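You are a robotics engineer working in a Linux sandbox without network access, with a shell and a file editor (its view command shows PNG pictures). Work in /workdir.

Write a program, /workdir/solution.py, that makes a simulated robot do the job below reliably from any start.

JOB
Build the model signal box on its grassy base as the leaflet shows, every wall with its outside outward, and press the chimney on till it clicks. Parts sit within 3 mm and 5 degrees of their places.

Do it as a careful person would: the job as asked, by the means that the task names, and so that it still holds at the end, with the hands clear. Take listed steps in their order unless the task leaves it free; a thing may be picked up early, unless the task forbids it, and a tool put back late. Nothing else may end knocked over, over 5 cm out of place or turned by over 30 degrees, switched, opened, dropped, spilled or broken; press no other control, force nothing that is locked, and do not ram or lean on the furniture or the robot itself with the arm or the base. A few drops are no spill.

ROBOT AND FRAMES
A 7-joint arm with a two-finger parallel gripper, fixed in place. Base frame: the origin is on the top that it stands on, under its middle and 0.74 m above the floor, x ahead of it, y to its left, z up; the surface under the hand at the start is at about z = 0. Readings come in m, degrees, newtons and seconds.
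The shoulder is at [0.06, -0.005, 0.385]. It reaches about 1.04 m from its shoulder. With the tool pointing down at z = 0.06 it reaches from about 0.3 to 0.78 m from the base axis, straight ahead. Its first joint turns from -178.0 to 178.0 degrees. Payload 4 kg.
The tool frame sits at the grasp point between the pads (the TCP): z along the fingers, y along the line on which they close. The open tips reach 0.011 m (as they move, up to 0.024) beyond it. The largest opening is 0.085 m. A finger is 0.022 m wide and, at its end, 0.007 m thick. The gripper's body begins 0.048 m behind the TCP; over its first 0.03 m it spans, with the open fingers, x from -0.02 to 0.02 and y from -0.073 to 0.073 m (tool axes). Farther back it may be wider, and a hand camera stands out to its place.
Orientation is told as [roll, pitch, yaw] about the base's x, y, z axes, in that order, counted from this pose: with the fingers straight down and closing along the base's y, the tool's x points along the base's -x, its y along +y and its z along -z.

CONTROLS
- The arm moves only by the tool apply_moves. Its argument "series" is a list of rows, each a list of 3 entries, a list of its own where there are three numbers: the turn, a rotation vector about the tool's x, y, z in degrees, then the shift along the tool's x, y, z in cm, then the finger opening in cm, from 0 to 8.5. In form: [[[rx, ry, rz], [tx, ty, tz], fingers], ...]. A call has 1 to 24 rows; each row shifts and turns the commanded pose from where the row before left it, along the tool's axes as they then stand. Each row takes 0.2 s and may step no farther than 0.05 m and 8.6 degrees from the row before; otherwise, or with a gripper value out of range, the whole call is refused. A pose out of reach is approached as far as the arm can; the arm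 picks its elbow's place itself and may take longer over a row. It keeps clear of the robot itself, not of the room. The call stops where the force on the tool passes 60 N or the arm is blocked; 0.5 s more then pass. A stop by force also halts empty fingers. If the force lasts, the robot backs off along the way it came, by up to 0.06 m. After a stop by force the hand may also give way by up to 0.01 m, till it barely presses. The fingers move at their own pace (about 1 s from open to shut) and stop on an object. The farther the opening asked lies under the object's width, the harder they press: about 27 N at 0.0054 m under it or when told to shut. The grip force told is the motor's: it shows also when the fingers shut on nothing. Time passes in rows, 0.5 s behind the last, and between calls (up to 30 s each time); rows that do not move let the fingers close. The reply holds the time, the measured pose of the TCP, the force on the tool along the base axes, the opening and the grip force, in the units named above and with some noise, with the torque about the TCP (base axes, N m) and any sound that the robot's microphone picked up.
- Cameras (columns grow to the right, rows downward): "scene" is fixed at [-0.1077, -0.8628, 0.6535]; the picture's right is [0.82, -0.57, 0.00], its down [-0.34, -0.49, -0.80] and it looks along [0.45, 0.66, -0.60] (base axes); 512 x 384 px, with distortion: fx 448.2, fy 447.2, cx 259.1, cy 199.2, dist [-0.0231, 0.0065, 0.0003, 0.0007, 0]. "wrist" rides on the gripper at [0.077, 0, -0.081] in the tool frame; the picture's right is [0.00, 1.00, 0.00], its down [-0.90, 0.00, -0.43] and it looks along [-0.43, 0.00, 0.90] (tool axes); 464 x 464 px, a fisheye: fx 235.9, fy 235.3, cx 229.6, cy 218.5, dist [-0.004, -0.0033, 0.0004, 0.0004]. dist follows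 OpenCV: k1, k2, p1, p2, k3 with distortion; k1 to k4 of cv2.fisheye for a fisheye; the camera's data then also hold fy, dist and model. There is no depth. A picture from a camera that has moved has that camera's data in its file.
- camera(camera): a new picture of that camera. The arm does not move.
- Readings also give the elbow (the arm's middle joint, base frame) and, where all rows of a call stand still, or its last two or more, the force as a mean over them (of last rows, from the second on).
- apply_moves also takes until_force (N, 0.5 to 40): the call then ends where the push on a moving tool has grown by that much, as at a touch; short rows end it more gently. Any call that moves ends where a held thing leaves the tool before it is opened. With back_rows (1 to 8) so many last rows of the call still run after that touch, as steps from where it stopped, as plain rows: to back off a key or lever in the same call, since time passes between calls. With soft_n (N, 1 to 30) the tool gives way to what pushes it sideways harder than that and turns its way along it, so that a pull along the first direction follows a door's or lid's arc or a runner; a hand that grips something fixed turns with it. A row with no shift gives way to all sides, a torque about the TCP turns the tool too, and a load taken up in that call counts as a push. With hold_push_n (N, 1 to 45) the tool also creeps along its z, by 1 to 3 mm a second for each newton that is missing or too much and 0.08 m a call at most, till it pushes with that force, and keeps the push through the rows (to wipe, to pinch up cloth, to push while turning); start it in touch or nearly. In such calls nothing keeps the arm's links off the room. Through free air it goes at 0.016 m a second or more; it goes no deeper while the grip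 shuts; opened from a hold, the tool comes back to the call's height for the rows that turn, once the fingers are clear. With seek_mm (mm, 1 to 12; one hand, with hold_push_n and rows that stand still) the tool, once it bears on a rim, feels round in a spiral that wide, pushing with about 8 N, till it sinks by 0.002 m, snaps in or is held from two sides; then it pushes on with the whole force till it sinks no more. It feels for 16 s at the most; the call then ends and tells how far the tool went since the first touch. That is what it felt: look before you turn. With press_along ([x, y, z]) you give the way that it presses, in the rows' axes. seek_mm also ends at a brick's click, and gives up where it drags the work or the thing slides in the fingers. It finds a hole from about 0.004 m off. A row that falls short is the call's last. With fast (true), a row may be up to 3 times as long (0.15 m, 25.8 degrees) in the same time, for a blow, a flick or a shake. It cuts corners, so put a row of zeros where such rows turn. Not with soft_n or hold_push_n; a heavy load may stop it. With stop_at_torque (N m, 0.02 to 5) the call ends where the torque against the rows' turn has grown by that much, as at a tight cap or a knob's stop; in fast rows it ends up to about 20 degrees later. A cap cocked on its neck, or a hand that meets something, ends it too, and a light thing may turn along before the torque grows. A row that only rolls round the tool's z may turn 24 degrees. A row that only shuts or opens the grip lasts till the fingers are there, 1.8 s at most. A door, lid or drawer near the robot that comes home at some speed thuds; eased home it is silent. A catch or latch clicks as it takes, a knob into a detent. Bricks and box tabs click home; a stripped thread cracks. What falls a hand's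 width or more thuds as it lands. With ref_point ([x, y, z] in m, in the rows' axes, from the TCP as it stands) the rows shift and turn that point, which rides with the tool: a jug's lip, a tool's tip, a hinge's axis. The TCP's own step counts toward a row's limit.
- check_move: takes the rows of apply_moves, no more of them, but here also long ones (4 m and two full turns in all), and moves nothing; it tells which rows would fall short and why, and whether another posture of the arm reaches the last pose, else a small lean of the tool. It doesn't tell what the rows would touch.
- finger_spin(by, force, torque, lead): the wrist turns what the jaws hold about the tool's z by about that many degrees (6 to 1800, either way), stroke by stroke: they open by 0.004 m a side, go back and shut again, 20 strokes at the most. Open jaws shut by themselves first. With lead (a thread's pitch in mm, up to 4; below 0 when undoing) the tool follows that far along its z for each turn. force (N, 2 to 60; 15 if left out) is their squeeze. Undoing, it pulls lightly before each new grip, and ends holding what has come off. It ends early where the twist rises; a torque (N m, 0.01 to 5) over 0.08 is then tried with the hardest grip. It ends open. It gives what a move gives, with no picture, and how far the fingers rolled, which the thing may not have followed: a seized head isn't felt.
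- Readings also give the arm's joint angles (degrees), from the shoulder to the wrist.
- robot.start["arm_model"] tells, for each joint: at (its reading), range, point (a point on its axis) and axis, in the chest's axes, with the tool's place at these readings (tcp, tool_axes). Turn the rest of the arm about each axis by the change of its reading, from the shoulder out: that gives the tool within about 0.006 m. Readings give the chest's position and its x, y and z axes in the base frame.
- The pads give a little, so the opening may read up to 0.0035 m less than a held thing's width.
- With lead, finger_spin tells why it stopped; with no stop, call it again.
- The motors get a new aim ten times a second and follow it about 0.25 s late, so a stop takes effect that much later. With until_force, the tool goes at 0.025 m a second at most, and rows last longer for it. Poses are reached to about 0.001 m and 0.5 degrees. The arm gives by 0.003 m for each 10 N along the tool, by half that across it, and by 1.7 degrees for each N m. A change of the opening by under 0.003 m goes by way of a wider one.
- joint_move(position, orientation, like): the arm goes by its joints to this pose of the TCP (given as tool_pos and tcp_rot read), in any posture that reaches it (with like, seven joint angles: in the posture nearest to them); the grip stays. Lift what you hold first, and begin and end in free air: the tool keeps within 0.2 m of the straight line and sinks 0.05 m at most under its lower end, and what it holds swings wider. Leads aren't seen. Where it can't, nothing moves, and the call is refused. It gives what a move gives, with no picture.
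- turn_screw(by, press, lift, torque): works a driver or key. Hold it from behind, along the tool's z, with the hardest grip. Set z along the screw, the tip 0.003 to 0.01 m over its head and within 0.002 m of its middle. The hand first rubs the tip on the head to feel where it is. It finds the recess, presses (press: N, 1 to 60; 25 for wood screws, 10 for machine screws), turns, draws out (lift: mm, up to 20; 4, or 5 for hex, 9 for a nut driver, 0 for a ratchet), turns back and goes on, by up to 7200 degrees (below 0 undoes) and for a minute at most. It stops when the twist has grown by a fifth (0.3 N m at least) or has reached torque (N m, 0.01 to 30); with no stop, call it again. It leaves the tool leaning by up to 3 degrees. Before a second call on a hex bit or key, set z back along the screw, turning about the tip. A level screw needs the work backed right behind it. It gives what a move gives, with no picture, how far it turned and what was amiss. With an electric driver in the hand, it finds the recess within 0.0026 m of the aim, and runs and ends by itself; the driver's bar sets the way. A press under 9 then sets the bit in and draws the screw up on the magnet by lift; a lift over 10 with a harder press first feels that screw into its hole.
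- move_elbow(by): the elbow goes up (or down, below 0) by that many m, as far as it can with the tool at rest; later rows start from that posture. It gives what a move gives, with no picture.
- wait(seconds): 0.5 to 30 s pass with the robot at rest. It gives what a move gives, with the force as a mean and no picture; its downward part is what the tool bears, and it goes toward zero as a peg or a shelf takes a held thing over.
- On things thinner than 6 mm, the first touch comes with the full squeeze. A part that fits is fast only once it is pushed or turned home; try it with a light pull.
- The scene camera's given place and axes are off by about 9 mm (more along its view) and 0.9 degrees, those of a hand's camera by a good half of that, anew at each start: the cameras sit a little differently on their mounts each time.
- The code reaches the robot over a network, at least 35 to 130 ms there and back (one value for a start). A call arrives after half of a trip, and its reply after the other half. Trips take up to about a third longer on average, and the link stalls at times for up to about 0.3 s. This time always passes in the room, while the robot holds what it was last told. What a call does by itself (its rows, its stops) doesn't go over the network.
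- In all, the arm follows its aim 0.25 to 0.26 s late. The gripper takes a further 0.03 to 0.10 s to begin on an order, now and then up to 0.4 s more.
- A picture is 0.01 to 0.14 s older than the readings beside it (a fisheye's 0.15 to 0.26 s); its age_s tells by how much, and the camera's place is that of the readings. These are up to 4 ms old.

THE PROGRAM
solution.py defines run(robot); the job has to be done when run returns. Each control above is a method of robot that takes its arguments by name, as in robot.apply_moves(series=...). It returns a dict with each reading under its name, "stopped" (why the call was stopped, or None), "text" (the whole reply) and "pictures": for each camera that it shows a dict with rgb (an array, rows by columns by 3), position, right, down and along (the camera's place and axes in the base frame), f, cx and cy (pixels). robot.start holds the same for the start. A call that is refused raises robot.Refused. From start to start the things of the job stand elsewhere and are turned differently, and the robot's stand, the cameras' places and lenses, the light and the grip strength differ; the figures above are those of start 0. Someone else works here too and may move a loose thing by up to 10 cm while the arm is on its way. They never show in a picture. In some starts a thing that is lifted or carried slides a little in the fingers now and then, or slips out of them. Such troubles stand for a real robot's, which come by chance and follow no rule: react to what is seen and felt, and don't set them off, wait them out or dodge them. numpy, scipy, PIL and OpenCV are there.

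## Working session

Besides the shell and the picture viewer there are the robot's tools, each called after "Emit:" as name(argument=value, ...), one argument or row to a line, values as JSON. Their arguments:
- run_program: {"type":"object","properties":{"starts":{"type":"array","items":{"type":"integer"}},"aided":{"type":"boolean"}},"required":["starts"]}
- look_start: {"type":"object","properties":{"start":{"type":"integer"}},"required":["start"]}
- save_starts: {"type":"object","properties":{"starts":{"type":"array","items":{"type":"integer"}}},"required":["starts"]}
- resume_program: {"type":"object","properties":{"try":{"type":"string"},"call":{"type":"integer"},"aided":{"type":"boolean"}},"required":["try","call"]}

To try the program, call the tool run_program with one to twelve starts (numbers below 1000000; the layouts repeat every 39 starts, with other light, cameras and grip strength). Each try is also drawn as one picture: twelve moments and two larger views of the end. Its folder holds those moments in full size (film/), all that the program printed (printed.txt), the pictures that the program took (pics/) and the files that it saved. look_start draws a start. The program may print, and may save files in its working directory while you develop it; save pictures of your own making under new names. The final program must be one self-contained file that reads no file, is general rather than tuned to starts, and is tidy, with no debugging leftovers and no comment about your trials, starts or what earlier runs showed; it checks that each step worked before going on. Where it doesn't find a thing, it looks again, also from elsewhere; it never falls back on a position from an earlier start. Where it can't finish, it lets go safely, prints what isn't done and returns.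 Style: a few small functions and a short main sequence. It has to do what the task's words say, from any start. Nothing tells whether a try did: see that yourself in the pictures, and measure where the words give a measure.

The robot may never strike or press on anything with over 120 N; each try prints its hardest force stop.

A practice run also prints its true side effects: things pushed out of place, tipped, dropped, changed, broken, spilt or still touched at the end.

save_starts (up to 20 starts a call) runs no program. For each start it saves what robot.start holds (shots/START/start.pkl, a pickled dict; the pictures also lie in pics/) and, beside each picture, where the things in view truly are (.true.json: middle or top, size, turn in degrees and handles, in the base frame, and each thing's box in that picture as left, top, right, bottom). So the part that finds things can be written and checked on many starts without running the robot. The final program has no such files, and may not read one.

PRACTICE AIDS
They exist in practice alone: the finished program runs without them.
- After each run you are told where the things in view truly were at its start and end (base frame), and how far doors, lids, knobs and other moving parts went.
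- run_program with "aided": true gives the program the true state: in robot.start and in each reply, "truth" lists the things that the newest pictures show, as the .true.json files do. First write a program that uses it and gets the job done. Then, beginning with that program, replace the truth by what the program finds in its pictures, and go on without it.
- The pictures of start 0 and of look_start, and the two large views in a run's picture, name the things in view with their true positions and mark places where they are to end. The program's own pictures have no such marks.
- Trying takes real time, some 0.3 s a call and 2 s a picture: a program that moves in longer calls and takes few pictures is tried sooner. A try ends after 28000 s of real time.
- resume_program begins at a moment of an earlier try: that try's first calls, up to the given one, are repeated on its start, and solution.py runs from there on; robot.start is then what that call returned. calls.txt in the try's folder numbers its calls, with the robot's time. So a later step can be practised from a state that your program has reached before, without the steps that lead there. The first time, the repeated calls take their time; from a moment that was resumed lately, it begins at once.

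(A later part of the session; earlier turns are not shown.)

```bash
cd /workdir && ls && cat build.sh && cat src/10_geom.py
```

```text
_all.py
arm.py
ba.py
base.py
build.sh
cal0.pkl
dev1.py
dev_common.py
dims.py
lay.py
lib.py
mont.py
ortho.py
pics
runs
shots
solution.py
src
start0
t.py
#!/bin/bash
# build.sh [dev file]: solution.py from src/
cd /workdir; cat src/*.py $1 > solution.py
import functools
import itertools
from dataclasses import dataclass

import cv2
import numpy as np
from numpy.linalg import inv, norm
from scipy.optimize import least_squares
from scipy.spatial.transform import Rotation


# ---------------------------------------------------------------- poses and solids

def pose(at=(0, 0, 0), **turns):
    """A 4x4 pose at a place, turned about its own axes in the order given."""
    T = np.eye(4)
    T[:3, 3] = at
    for axis, angle in turns.items():
        T[:3, :3] = T[:3, :3] @ Rotation.from_euler(axis, angle, degrees=True).as_matrix()
    return T


def twist(v):
    """Poses from rows of (shift, rotation vector in degrees)."""
    v = np.asarray(v, float)
    T = np.zeros(v.shape[:-1] + (4, 4))
    T[..., :3, :3] = Rotation.from_rotvec(v[..., 3:], degrees=True).as_matrix()
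    T[..., :3, 3] = v[..., :3]
    T[..., 3, 3] = 1
    return T


def untwist(T):
    return np.r_[T[:3, 3], Rotation.from_matrix(T[:3, :3]).as_rotvec(degrees=True)]


def apart(A, B):
    """Distance and angle between two poses."""
    v = untwist(inv(A) @ B)
    return norm(v[:3]), norm(v[3:])


def moved(T, points):
    return points @ np.swapaxes(T[..., :3, :3], -1, -2) + T[..., None, :3, 3]


def unit(v):
    return v / (norm(v, axis=-1, keepdims=True) + 1e-12)


def box(size, z, colour, at=(0, 0), top=None):
    """A solid is two rings of corners and a colour."""
    signs = np.array([(-.5, -.5), (.5, -.5), (.5, .5), (-.5, .5)])
    return [np.c_[signs * s + at, np.full(4, h)] for s, h in zip((size, top or size), z)] + [colour]


def drum(width, z, colour, at=(0, 0), sides=16):
    a = np.arange(sides) * 2 * np.pi / sides
    return [np.c_[np.c_[np.cos(a), np.sin(a)] * width / 2 + at, np.full(sides, h)] for h in z] + [colour]


def slab(outline, x, colour):
    """An outline in y and z, drawn out along x."""
    return [np.c_[np.full(len(outline), v), outline] for v in x] + [colour]


class Shape:
    """A union of convex solids, with points along its edges and over its faces."""

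    def __init__(self, solids, step=3.0):
        planes, self.first, colours, edges, skin = [], [], [], [], []
        for low, high, colour in solids:
            n, k = len(low), len(planes)
            faces = [np.array([low[i], low[(i + 1) % n], high[(i + 1) % n], high[i]]) for i in range(n)] + [low, high]
            for corners in faces:
                middle = corners.mean(0)
                areas = np.cross(corners - middle, np.roll(corners, -1, 0) - middle) / 2
                normal = unit(areas.sum(0))
                normal *= np.sign(normal @ (middle - np.r_[low, high].mean(0)))
                skin += [(p, len(planes), a) for p, a in spread(corners, norm(areas, axis=1), step)]
                planes.append(np.r_[normal, -normal @ middle])
            for i in range(n):
                j = (i + 1) % n
                for a, b, f, g in ((low[i], low[j], i, n), (high[i], high[j], i, n + 1), (low[j], high[j], i, j)):
                    count = max(1, round(norm(b - a) / min(step, 2.5)))
                    edges += [(a + (b - a) * (t + .5) / count, unit(b - a), k + f, k + g) for t in range(count)]
            self.first.append(k)
            colours += [COLOUR_NAMES.index(colour)] * len(faces)
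        self.planes, self.colours = np.array(planes), np.array(colours)
        self.owner = np.searchsorted(self.first, np.arange(len(planes)), 'right') - 1
        self.corners = np.vstack([ring for solid in solids for ring in solid[:2]])
        self.middle = (self.corners.min(0) + self.corners.max(0)) / 2
        self.radius = norm(self.corners - self.middle, axis=1).max()
        edges = [np.array(column) for column in zip(*edges)]
        self.edges = [column[self.distance(edges[0]) > -0.05] for column in edges]
        points, face, area = (np.array(column) for column in zip(*skin))
        outer = self.distance(points + 0.05 * self.planes[face, :3]) > 0
        self.points, self.face, self.area = points[outer], face[outer], area[outer]

    def distance(self, points):
        """Distance of points from the surface, at least; negative inside."""
        height = points @ self.planes[:, :3].T + self.planes[:, 3]
        return np.maximum.reduceat(height, self.first, axis=1).min(1)

    def cast(self, eye, rays):
        """For each ray the distance to the first face that it meets (or infinity) and that face."""
        slope = (rays @ self.planes[:, :3].T + 1e-9).astype(np.float32)
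        t = -(self.planes[:, :3] @ eye + self.planes[:, 3]).astype(np.float32) / slope
        front = np.where(slope < 0, t, -np.inf)
        enter = np.maximum.reduceat(front, self.first, axis=1)
        leave = np.minimum.reduceat(np.where(slope > 0, t, np.inf), self.first, axis=1)
        depth = np.where((enter < leave) & (enter > 0), enter, np.inf)
        return depth.min(1), np.where(self.owner == depth.argmin(1)[:, None], front, -np.inf).argmax(1)


def spread(corners, areas, step):
    """Evenly spread points on a convex face, each with the area that it stands for."""
    middle = corners.mean(0)
    for a, b, area in zip(corners, np.roll(corners, -1, 0), areas):
        count = int(np.ceil(area / step ** 2))
        for i in range(count):
            out, along = np.sqrt((i + .5) / count), (.5 + i * .618034) % 1
            yield middle + out * (a + along * (b - a) - middle), area / count
```

```bash
cd /workdir && cat src/20_models.py src/30_view.py
```

```text
# ---------------------------------------------------------------- the kit and the robot

# Each colour as the mean and the spread of (brightness, red - green, blue - green), in logs, against the table.
COLOURS = {k: ((0, 0, 0), (1, 1, 1)) for k in 'table board grass slab path brick stone wood green desk paper black blue steel slate cream pot red yellow sheet hand plaster'.split()}
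COLOUR_NAMES = list(COLOURS)


def posts(z, colour):
    """The four slotted corner posts of a storey."""
    pieces = [((10.3, 10.3), (66.85, 43.85)), ((3.7, 3.8), (59.85, 47.1)),
              ((3.8, 3.7), (70.1, 36.85)), ((3.8, 3.8), (59.9, 36.9))]
    return [box(size, z, colour, np.multiply(at, corner)) for size, at in pieces for corner in CORNERS]


def rim(size, z, colour, at):
    (x, y), (length, width) = at, size
    return ([box((length + 4, 2), z, colour, (x, y + s * (width + 2) / 2)) for s in (-1, 1)]
            + [box((2, width), z, colour, (x + s * (length + 2) / 2, y)) for s in (-1, 1)])


def steps():
    ends = [-35 + 5.83 * i for i in range(10)] + [35]
    return [box((b - a, 22), z, colour, ((a + b) / 2, 0)) for i, (a, b) in enumerate(zip(ends, ends[1:]), 1)
            for z, colour in (((0, 6.2 * i - .8), 'brick'), ((6.2 * i - .8, 6.2 * i), 'stone'))]


def wall(length, brick):
    """A wall whose outside faces -y."""
    if not brick:
        return Shape([box((length, 5), (0, 50), 'cream')])
    return Shape([box((length, 4.8), (0, 55.8), 'brick', (0, -.1)), box((length, .2), (0, 55.8), 'plaster', (0, 2.4)),
                  box((length, 5), (55.8, 56), 'plaster')])


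CORNERS = list(itertools.product((-1, 1), repeat=2))
RACK_SLOTS = {'plain short wall': (68, 26), 'plain long wall': (-68, 78), 'brick door wall': (68, 78),
              'windowed wall': (-68, 26), 'boarded door wall': (68, -78), 'long boarded wall': (-68, -26),
              'short glazed wall': (68, -26), 'long glazed wall': (-68, -78)}
SHAPES = {name: wall(122 if x < 0 else 76, y > 0) for name, (x, y) in RACK_SLOTS.items()}
SHAPES.update({
    'base': Shape([box((259, 149), (0, 17.8), 'grass', (-35.7, 0)), box((154, 108), (17.8, 18), 'slab'),
                   box((23.8, 68.5), (17.8, 18), 'path', (-150.9, -38.8)), *posts((18, 74), 'brick'),
                   *rim((71.6, 19.6), (18, 20.5), 'slab', (0, 0)), *rim((71.6, 23.6), (18, 20.5), 'path', (-113, 11.2)),
                   *[drum(4, (74, 78.5), 'stone', (67 * a, 44 * b), 6) for a, b in CORNERS]], 5),
    'floor': Shape([box((146, 100), (0, 6), 'wood'), box((36, 14), (6, 27), 'desk', (-6, 13)),
                    box((16, 9), (27, 27.3), 'paper', (-6, 13)), *posts((6, 56), 'green'),
                    *rim((61.6, 15.6), (6, 8.5), 'black', (-8, -20)), drum(4, (6, 11), 'black', (38, 18), 6)], 4),
    'roof': Shape([box((146, 100), (0, 8.8), 'slate'), box((162, 116), (8.8, 9), 'slate'),
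                   box((162, 116), (9, 30), 'slate', top=(56, 12)), box((40, 13.5), (27, 47), 'cream'),
                   box((41.8, 14.5), (47, 48), 'stone'), box((16, 16), (12, 25), 'stone', (42, 32)),
                   drum(5, (25, 31), 'stone', (42, 32), 6)], 4),
    'staircase': Shape(steps()),
    'locking frame': Shape([box((70, 17.8), (0, 26), 'blue')]
                           + [box((2, 18.2), (2, 26.2), 'steel', (10.8 * (i - 2.5), 0)) for i in range(6)], 2.5),
    'lever frame': Shape([box((60, 13.8), (0, 14.2), 'black')]
                         + [drum(2.6, (14.2, 27), colour, (10 * (i - 2.5), 0), 6)
                            for i, colour in enumerate('red red black blue black yellow'.split())], 2),
    'stove': Shape([drum(14.8, (0, 22), 'black'), drum(16, (22, 24), 'black'), drum(3.7, (24, 36), 'black', sides=8)], 2),
    'chimney': Shape([box((14, 14), (0, 26), 'brick'), box((16, 16), (26, 28), 'stone'), drum(7, (28, 35), 'pot')], 2),
    'rack': Shape([box((268, 212), (0, 6), 'board', (-12, 0))]
                  + [box((98 if x < 0 else 60, 3), (6, 14), 'wood', (x, y + s * 4.7))
                     for x, y in RACK_SLOTS.values() for s in (-1, 1)], 8),
    'board': Shape([box((254, 300), (0, 6), 'board')], 10),
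    'leaflet': Shape([slab([(-96, 0), (96, 0), (96, 3), (-94, 3)], (-210, 210), 'sheet'),
                      slab([(-96, 0), (-90, 0), (48, 262), (42, 265)], (-210, 210), 'sheet'),
                      slab([(-90, 0), (90, 0), (42, 250)], (-120, 120), 'sheet')], 15),
    'room': Shape([box((40, 1500), (0, 500), 'sheet', (20, -750)), box((900, 40), (0, 500), 'sheet', (-450, 20))], 40),
    'stand': Shape([box((226, 370), (70, 100), 'hand', (10, 33)), drum(240, (0, 70), 'table'),
                    drum(110, (100, 450), 'sheet', (60, 0))], 40),
})
SHOULDER = np.array([60., 0, 385])
WRIST = 309.5
HAND_BODY = Shape([drum(90, (-WRIST - 45, -80), 'hand', sides=10), box((42, 96), (-165, -135), 'hand', (60, 0)),
                   box((48, 44), (-130, -80), 'hand', (88, 0))], 10)


def tip(opening):
    """How far the fingertips reach beyond the tool point."""
    return np.sqrt(57.5 ** 2 - (opening / 2 - 5.5) ** 2) - 33


@functools.cache
def hand(opening):
    """The fingers and the palm, in the tool frame."""
    y, z = opening / 2, tip(opening)
    swing = np.arcsin(37 / 57.5) - np.arcsin((y - 5.5) / 57.5) - .12
    knee = np.array([30.6 + 31.7 * np.cos(swing), -83.5 + 31.7 * np.sin(swing)])
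    links = [([(y, z), (y + 7, z), (y + 8, z - 37), (y, z - 37)], 11),
             ([(y + 4, z - 30), (y + 13, z - 27), (y + 32, z - 48), (y + 26, z - 58), (y + 2, z - 47)], 14),
             ([(y + 2, z - 41), (y + 13, z - 42), (20, -82), (7, -75)], 19.5),
             ([(y + 19, z - 47), (y + 32, z - 48), knee + (8, -5), (30, -90)], 14)]
    fingers = [slab(np.multiply(outline, (side, 1)), (-x, x), 'hand') for outline, x in links for side in (-1, 1)]
    return Shape(fingers + [box((62, 84), (-80, -49), 'hand', top=(40, 56))], 4)


# ---------------------------------------------------------------- pictures

class View:
    """A picture of the hand camera. Its place is the tool's place times the mount, which all views share."""
    mount = np.eye(4)

    def __init__(self, picture, tool, opening):
        self.rgb, self.tool, self.opening = picture['rgb'], tool, opening
        self.focal = np.array([picture['f'], picture['fy']])
        self.centre = np.array([picture['cx'], picture['cy']])
        self.bend = np.r_[picture['dist'][::-1], 1]

    @property
    def camera(self):
        return self.tool @ View.mount

    def lens(self, points):
        """Pixels of points that are given in the camera's frame."""
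        off = np.hypot(points[..., 0], points[..., 1]) + 1e-6
        angle = np.arctan2(off, points[..., 2])
        return points[..., :2] * (angle * np.polyval(self.bend, angle ** 2) / off)[..., None] * self.focal + self.centre

    def project(self, points):
        return self.lens(moved(inv(self.camera), points))

    def rays(self, pixels):
        """Directions, in the base frame, in which these pixels look."""
        flat = (pixels - self.centre) / self.focal
        angle = bent = norm(flat, axis=-1, keepdims=True) + 1e-9
        for _ in range(3):
            angle = bent / np.polyval(self.bend, angle ** 2)
        return np.concatenate([flat / bent * np.sin(angle), np.cos(angle)], -1) @ self.camera[:3, :3].T

    def shows(self, pixels):
        """Which pixels lie in the picture and in its lit circle."""
        size = np.array(self.rgb.shape[1::-1])
        return ((pixels > 2) & (pixels < size - 3)).all(-1) & (norm(pixels - self.centre, axis=-1) < 1.02 * self.focal[0])

    def trace(self, pixels, things):
        """Depth, colour and face normal of what these pixels should show of the things, the fingers and the table."""
        eye, rays = self.camera[:3, 3], self.rays(pixels)
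        depth = eye[2] / np.maximum(-rays[:, 2], 1e-3)
        colour, normal = np.zeros(len(rays), int), np.tile([0., 0, 1], (len(rays), 1))
        for shape, T in [*things, (hand(self.opening), self.tool)]:
            offset = moved(T, shape.middle[None])[0] - eye
            near = np.flatnonzero((rays @ offset > np.sqrt(max(offset @ offset - shape.radius ** 2, 0)))
                                  | (norm(offset) < shape.radius))
            if len(near):
                d, face = shape.cast(moved(inv(T), eye[None])[0], rays[near] @ T[:3, :3])
                hit = d < depth[near]
                near, face = near[hit], face[hit]
                depth[near], colour[near], normal[near] = d[hit], shape.colours[face], shape.planes[face, :3] @ T[:3, :3].T
        return depth, colour, normal
```

```bash
cd /workdir && cat src/50_arm.py dev_common.py dev1.py lib.py base.py
```

```text
# ---------------------------------------------------------------- the arm

DOWN = pose(y=180)


class Trouble(Exception):
    """A step did not work."""


def raised(T, by):
    return pose((0, 0, by)) @ T


def polar(T):
    """A tool pose as the wrist's bearing, radius and height, the tool's yaw from that bearing, and its lean."""
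    lean = unit(np.cross(DOWN[:3, 2], T[:3, 2])) * np.degrees(np.arccos(np.clip(-T[2, 2], -1, 1)))
    level = twist(np.r_[0, 0, 0, -lean]) @ T @ DOWN
    x, y, z = T[:3, 3] - WRIST * T[:3, 2] - SHOULDER
    bearing = np.degrees(np.arctan2(y, x))
    return np.array([bearing, np.hypot(x, y), z, (np.degrees(np.arctan2(level[1, 0], level[0, 0])) - bearing) % 360, *lean[:2]])


def from_polar(bearing, radius, z, yaw, *lean):
    wrist = pose(SHOULDER, z=bearing) @ (radius, 0, z, 1)
    return twist([*wrist[:3], *lean, 0]) @ pose(z=bearing + yaw) @ DOWN @ pose((0, 0, WRIST))


def reachable(T):
    """Whether the elbow and the wrist joints allow this tool pose."""
    bearing, radius, z, yaw = polar(T)[:4]
    span = np.hypot(radius, z)
    if radius < 249 or span > 718 or not 12 < yaw < 348 or abs(bearing) > 125:
        return False
    droop = np.degrees(np.arccos((span ** 2 + 314.4 ** 2 - 420.8 ** 2) / (2 * 314.4 * span)) - np.arctan2(z, radius))
    return pose(z=bearing, y=droop)[:3, 0] @ T[:3, 2] > np.cos(np.radians(105))


def line(A, B, step=45):
    """Poses along the straight line from A to B."""
    v = untwist(inv(A) @ B)
    n = int(max(norm(v[:3]) / step, norm(v[3:]) / 8)) + 1
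    return [A @ twist(v * i / n) for i in range(1, n + 1)]


def swing(A, B):
    """Poses from A to B round the robot, so that the wrist stays in reach and within its turning range."""
    a, b = polar(A), polar(B)
    for n in itertools.count(len(line(A, B))):
        path = [from_polar(*q) for q in np.linspace(a, b, n + 1)]
        if all(np.less(apart(P, Q), (48, 8.4)).all() for P, Q in zip(path, path[1:])):
            return path[1:]


def gap(points, things):
    """How near these points come to the things."""
    least = 50
    for shape, T in things:
        own = moved(inv(T), points)
        own = own[((own > shape.corners.min(0) - least) & (own < shape.corners.max(0) + least)).all(1)]
        if len(own):
            least = min(least, shape.distance(own).min())
    return least


def clearance(T, opening, things, load=(), every=1):
    """How near the hand at T, and the points that it carries, come to the things and the table."""
    points = moved(T, np.vstack([hand(round(opening)).points[::every], hand(round(opening)).corners, *load]))
    body = moved(T, HAND_BODY.points[::every])
    return min(gap(points, things), points[:, 2].min(), gap(body, things) - 8, body[:, 2].min() - 8)


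class Arm:
    """Moves the tool through poses and keeps the last readings."""

    def __init__(self, robot):
        self.robot = robot
        self.note(robot.start)
        self.aim, self.opening = self.tool, min(85, self.width)
        picture = robot.start['pictures']['wrist']
        axes = Rotation.from_matrix(np.c_[picture['right'], picture['down'], picture['along']]).as_rotvec(degrees=True)
        View.mount = inv(self.tool) @ twist([*np.multiply(picture['position'], 1000), *axes])

    def note(self, reply):
        roll, pitch, yaw = reply['tcp_rot']
        self.tool = pose(np.multiply(reply['tool_pos'], 1000), z=yaw, y=pitch, x=roll) @ DOWN
        self.width, self.reply = reply['gripper_width'] * 1000, reply

    def follow(self, path, rest=0, **options):
        """Goes through the poses and rests for some rows. Tells whether nothing stopped it."""
        path = [self.aim, *path]
        path += path[-1:] * rest
        moves = [untwist(inv(A) @ B) for A, B in zip(path, path[1:])]
        rows = [[v[3:].tolist(), (v[:3] / 10).tolist(), self.opening / 10] for v in moves]
        for i in range(0, len(rows), 24):
            self.note(self.robot.apply_moves(series=rows[i:i + 24], **options))
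            self.aim = path[min(i + 24, len(rows))]
            if self.reply['stopped'] or np.greater(apart(self.aim, self.tool), (12, 5)).any():
                self.aim = self.tool
                return False
        return True

    def corrected(self, T):
        """The aim that brings the tool itself to T, given how far it hangs off its aim now."""
        aim = T @ inv(self.tool) @ self.aim
        aim[:3, 3] = T[:3, 3] + self.aim[:3, 3] - self.tool[:3, 3]
        return aim

    def grip(self, opening):
        self.opening = float(np.clip(opening, 0, 85))
        self.follow([], rest=1)

    def travel(self, goal, things, load=()):
        """Goes to the goal by the lowest way that is clear."""
        opening = max(self.width, self.opening)
        for height in range(0, 420, 40):
            up, over = (raised(T, max(0, height - T[2, 3])) for T in (self.aim, goal))
            path = swing(up, over)
            if all(clearance(T, opening, things, load, 4) > 14 for T in [up, *path]):
                break
        path = line(self.aim, up) + path + line(over, goal)
        path = [B for A, B in zip([self.aim] + path, path) if max(apart(A, B)) > .01]
        if not self.follow(path, rest=2):
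            raise Trouble('the arm was stopped on its way')

    def look(self):
        return View(self.robot.camera(camera='wrist')['pictures']['wrist'], self.tool, round(max(self.width, 0)))


def viewpoints(point, distance, things):
    """Tool poses from which the camera sees a point from this distance, clear of the open fingers."""
    ray = pose(y=-18)[:3, 2]
    for yaw, lean in itertools.product(range(0, 360, 30), (0, -15, 15, -30, 30)):
        T = pose(point, z=yaw) @ DOWN @ pose(y=lean) @ pose(-View.mount[:3, 3] - distance * ray)
        if reachable(T) and clearance(T, 85, things, every=4) > 15:
            yield T


SURVEY = [from_polar(bearing, 400, 245, 90, 0, 0) for bearing in (-70, -40, -10, 25, 60)]


import pickle, time
TRUE_NAMES={'grassy kit base':'base','windowed long brick wall':'windowed wall','plain long brick wall':'plain long wall','plain short brick wall':'plain short wall','cabin floor':'floor','round stove':'stove','slate roof':'roof','brick staircase':'staircase','brick chimney':'chimney','signal box leaflet':'leaflet'}
def true_world(things):
    w={}
    for t in things:
        n=TRUE_NAMES.get(t['name'],t['name'])
        if n not in SHAPES: continue
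        w[n]=pose(np.array(t['centre'])*1000,z=t['yaw'])@pose(-SHAPES[n].middle)
    return w
_look=Arm.look; _count=itertools.count()
def look(self):
    r=self.robot.camera(camera='wrist'); p=r['pictures']['wrist']
    v=View(p,self.tool,round(max(self.width,0))); v.number=next(_count)
    q={k:x for k,x in p.items() if k!='rgb'}; q['png']=cv2.imencode('.png',p['rgb'])[1]
    pickle.dump(dict(picture=q,tool=self.tool,opening=v.opening,mount=View.mount,truth=r.get('truth'),joints=self.reply['joint angles'],time=self.reply['time']),open(f'v{v.number:03d}.pkl','wb'))
    return v
Arm.look=look


import pickle, time
TRUE_NAMES={'grassy kit base':'base','windowed long brick wall':'windowed wall','plain long brick wall':'plain long wall','plain short brick wall':'plain short wall','cabin floor':'floor','round stove':'stove','slate roof':'roof','brick staircase':'staircase','brick chimney':'chimney','signal box leaflet':'leaflet'}
def true_world(things):
    w={}
    for t in things:
        n=TRUE_NAMES.get(t['name'],t['name'])
        if n not in SHAPES: continue
        w[n]=pose(np.array(t['centre'])*1000,z=t['yaw'])@pose(-SHAPES[n].middle)
    return w
_look=Arm.look; _count=itertools.count()
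def look(self):
    r=self.robot.camera(camera='wrist'); p=r['pictures']['wrist']
    v=View(p,self.tool,round(max(self.width,0))); v.number=next(_count)
    q={k:x for k,x in p.items() if k!='rgb'}; q['png']=cv2.imencode('.png',p['rgb'])[1]
    pickle.dump(dict(picture=q,tool=self.tool,opening=v.opening,mount=View.mount,truth=r.get('truth'),joints=self.reply['joint angles'],time=self.reply['time']),open(f'v{v.number:03d}.pkl','wb'))
    return v
Arm.look=look
def run(robot):
    arm=Arm(robot); tr=robot.start['truth']
    tr=tr['things'] if isinstance(tr,dict) else tr
    W=true_world(tr); dy=W['plain long wall'][1,3]-236; dx=-50 if W['plain long wall'][0,3]<330 else 0
    W['leaflet']=pose((570+dx,-120+dy,0),z=-90); W['room']=pose((690+dx,590+dy,0)); W['stand']=np.eye(4)
    things=[(SHAPES[k],T) for k,T in W.items()]
    for T in SURVEY: arm.travel(T,things); arm.look()
    for name,d,n in [('windowed wall',210,1),('base',200,4),('floor',190,2),('roof',180,2),('staircase',170,2),('locking frame',150,2),('lever frame',150,2),('stove',150,2),('chimney',150,2)]:
        c=moved(W[name],SHAPES[name].middle[None])[0]; c=c if name!='base' else W[name][:3,3]+(0,0,30)
        opts=list(viewpoints(c,d,things)); done=[]
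        for i in range(n):
            if not opts: print('no view',name); break
            T=min(opts,key=lambda T:norm(polar(T)[3:]-polar(arm.aim)[3:])*0.1-min([min(norm(moved(T,View.mount[None,:3,3])-D),120) for D in done]+[120]))
            done.append(moved(T,View.mount[None,:3,3]))
            try: arm.travel(T,things)
            except Trouble: print('TROUBLE',name,polar(T).round(),arm.reply['text']); arm.travel(raised(arm.tool,50),things)
            arm.look(); j=arm.reply['joint angles']
            if abs(j[2])>60: print(name,polar(T).round(),j)
import os; os.environ['OMP_NUM_THREADS']='1'; os.environ['OPENBLAS_NUM_THREADS']='1'
import glob,pickle,time,sys,json,re
exec(compile(''.join(open(f).read() for f in sorted(glob.glob('/workdir/src/*.py'))),'/workdir/_all.py','exec'))
open('/workdir/_all.py','w').write(''.join(open(f).read() for f in sorted(glob.glob('/workdir/src/*.py'))))
from base import load,save,grid,cat,bright,rot_of,camR,start,truth
np.set_printoptions(suppress=True,linewidth=200,precision=2)
cv2.setNumThreads(1)
def wire(view,things,im=None,z=2,col=(0,255,255)):
    im=bright(cv2.resize(view.rgb,None,fx=z,fy=z,interpolation=cv2.INTER_CUBIC)) if im is None else im
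    for S,T in things:
        eye=moved(inv(T),view.camera[None,:3,3])[0]; P,tan,f,g=S.edges; up=S.planes[:,:3]@eye+S.planes[:,3]>0
        keep=(up[f]!=up[g])|(up[f]&((S.planes[f,:3]*S.planes[g,:3]).sum(1)<0.88)); P=P[keep]
        if not len(P): continue
        P=P[S.cast(eye,unit(P-eye))[0]>norm(P-eye,axis=1)-0.3]
        for u in (view.project(moved(T,P))+.5)*z-.5:
            if np.abs(u).max()<5000: cv2.circle(im,tuple(np.round(u).astype(int)),0 if z<3 else 1,col,-1)
    return im
import numpy as np, cv2, pickle, json
from scipy.spatial.transform import Rotation as Rot
R0=np.diag([-1.,1,-1])
def rot_of(rpy): return Rot.from_euler('xyz',rpy,degrees=True).as_matrix()@R0
def rpy_of(R): return Rot.from_matrix(R@R0).as_euler('xyz',degrees=True)
def camR(p): return np.array([p['right'],p['down'],p['along']],float).T
def rays(p,uv):
    uv=np.asarray(uv,float).reshape(-1,1,2)
    K=np.array([[p['f'],0,p['cx']],[0,p['fy'],p['cy']],[0,0,1]])
    if p['model']=='fisheye': n=cv2.fisheye.undistortPoints(uv,K,np.array(p['dist'],float))
    else: n=cv2.undistortPoints(uv,K,np.array(p['dist'],float))
    d=np.c_[n.reshape(-1,2),np.ones(len(n))]@camR(p).T
    return d/np.linalg.norm(d,axis=1)[:,None]
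def onplane(p,uv,z=0):
    d=rays(p,uv); o=np.array(p['position'])
    return o+d*((z-o[2])/d[:,2])[:,None]
def project(p,P):
    c=(np.asarray(P,float)-np.array(p['position']))@camR(p)
    k=p['dist']
    if p['model']=='fisheye':
        r=np.hypot(c[...,0],c[...,1])+1e-12; t=np.arctan2(r,c[...,2]); t2=t*t
        s=t*(1+t2*(k[0]+t2*(k[1]+t2*(k[2]+t2*k[3]))))/r
        x,y=c[...,0]*s,c[...,1]*s
    else:
        a,b=c[...,0]/c[...,2],c[...,1]/c[...,2]; r2=a*a+b*b
        s=1+r2*(k[0]+r2*(k[1]+r2*k[4]))
        x=a*s+2*k[2]*a*b+k[3]*(r2+2*a*a); y=b*s+k[2]*(r2+2*b*b)+2*k[3]*a*b
    return np.stack([p['f']*x+p['cx'],p['fy']*y+p['cy']],-1)
def start(s): return pickle.load(open(f'/workdir/shots/{s}/start.pkl','rb'))
def truth(s): return {x['name']:x for x in json.load(open(f'/workdir/shots/{s}/pics/000_scene.true.json'))['things']}
def load(f): return pickle.load(open(f,'rb'))
def tri(obs):
    A=np.zeros((3,3));b=np.zeros(3)
    for p,uv in obs:
        d=rays(p,[uv])[0];M=np.eye(3)-np.outer(d,d);A+=M;b+=M@np.array(p['position'])
    return np.linalg.solve(A,b)
def rectify(p,o,ex,ey,w,h,res,interp=cv2.INTER_CUBIC):
    u,v=np.meshgrid(np.arange(int(w/res))*res-w/2,np.arange(int(h/res))*res-h/2)
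    P=np.array(o)+u[...,None]*np.array(ex)+v[...,None]*np.array(ey)
    m=project(p,P).astype(np.float32)
    return cv2.remap(p['rgb'],m[...,0],m[...,1],interp)
def save(name,im): cv2.imwrite(f'/workdir/pics/{name}.png',np.ascontiguousarray(im[:,:,::-1]))
def grid(ims,n):
    ims=list(ims)
    while len(ims)%n: ims.append(np.zeros_like(ims[0]))
    return np.vstack([np.hstack(ims[i:i+n]) for i in range(0,len(ims),n)])
def cat(rows):
    rows=[np.hstack([np.pad(i,((0,max(j.shape[0] for j in r)-i.shape[0]),(0,0),(0,0))) for i in r]) for r in rows]
    return np.vstack([np.pad(r,((0,0),(0,max(q.shape[1] for q in rows)-r.shape[1]),(0,0))) for r in rows])
def bright(im,g=0.7): return (255*(np.clip(im,0,255)/255)**g).astype(np.uint8)
```

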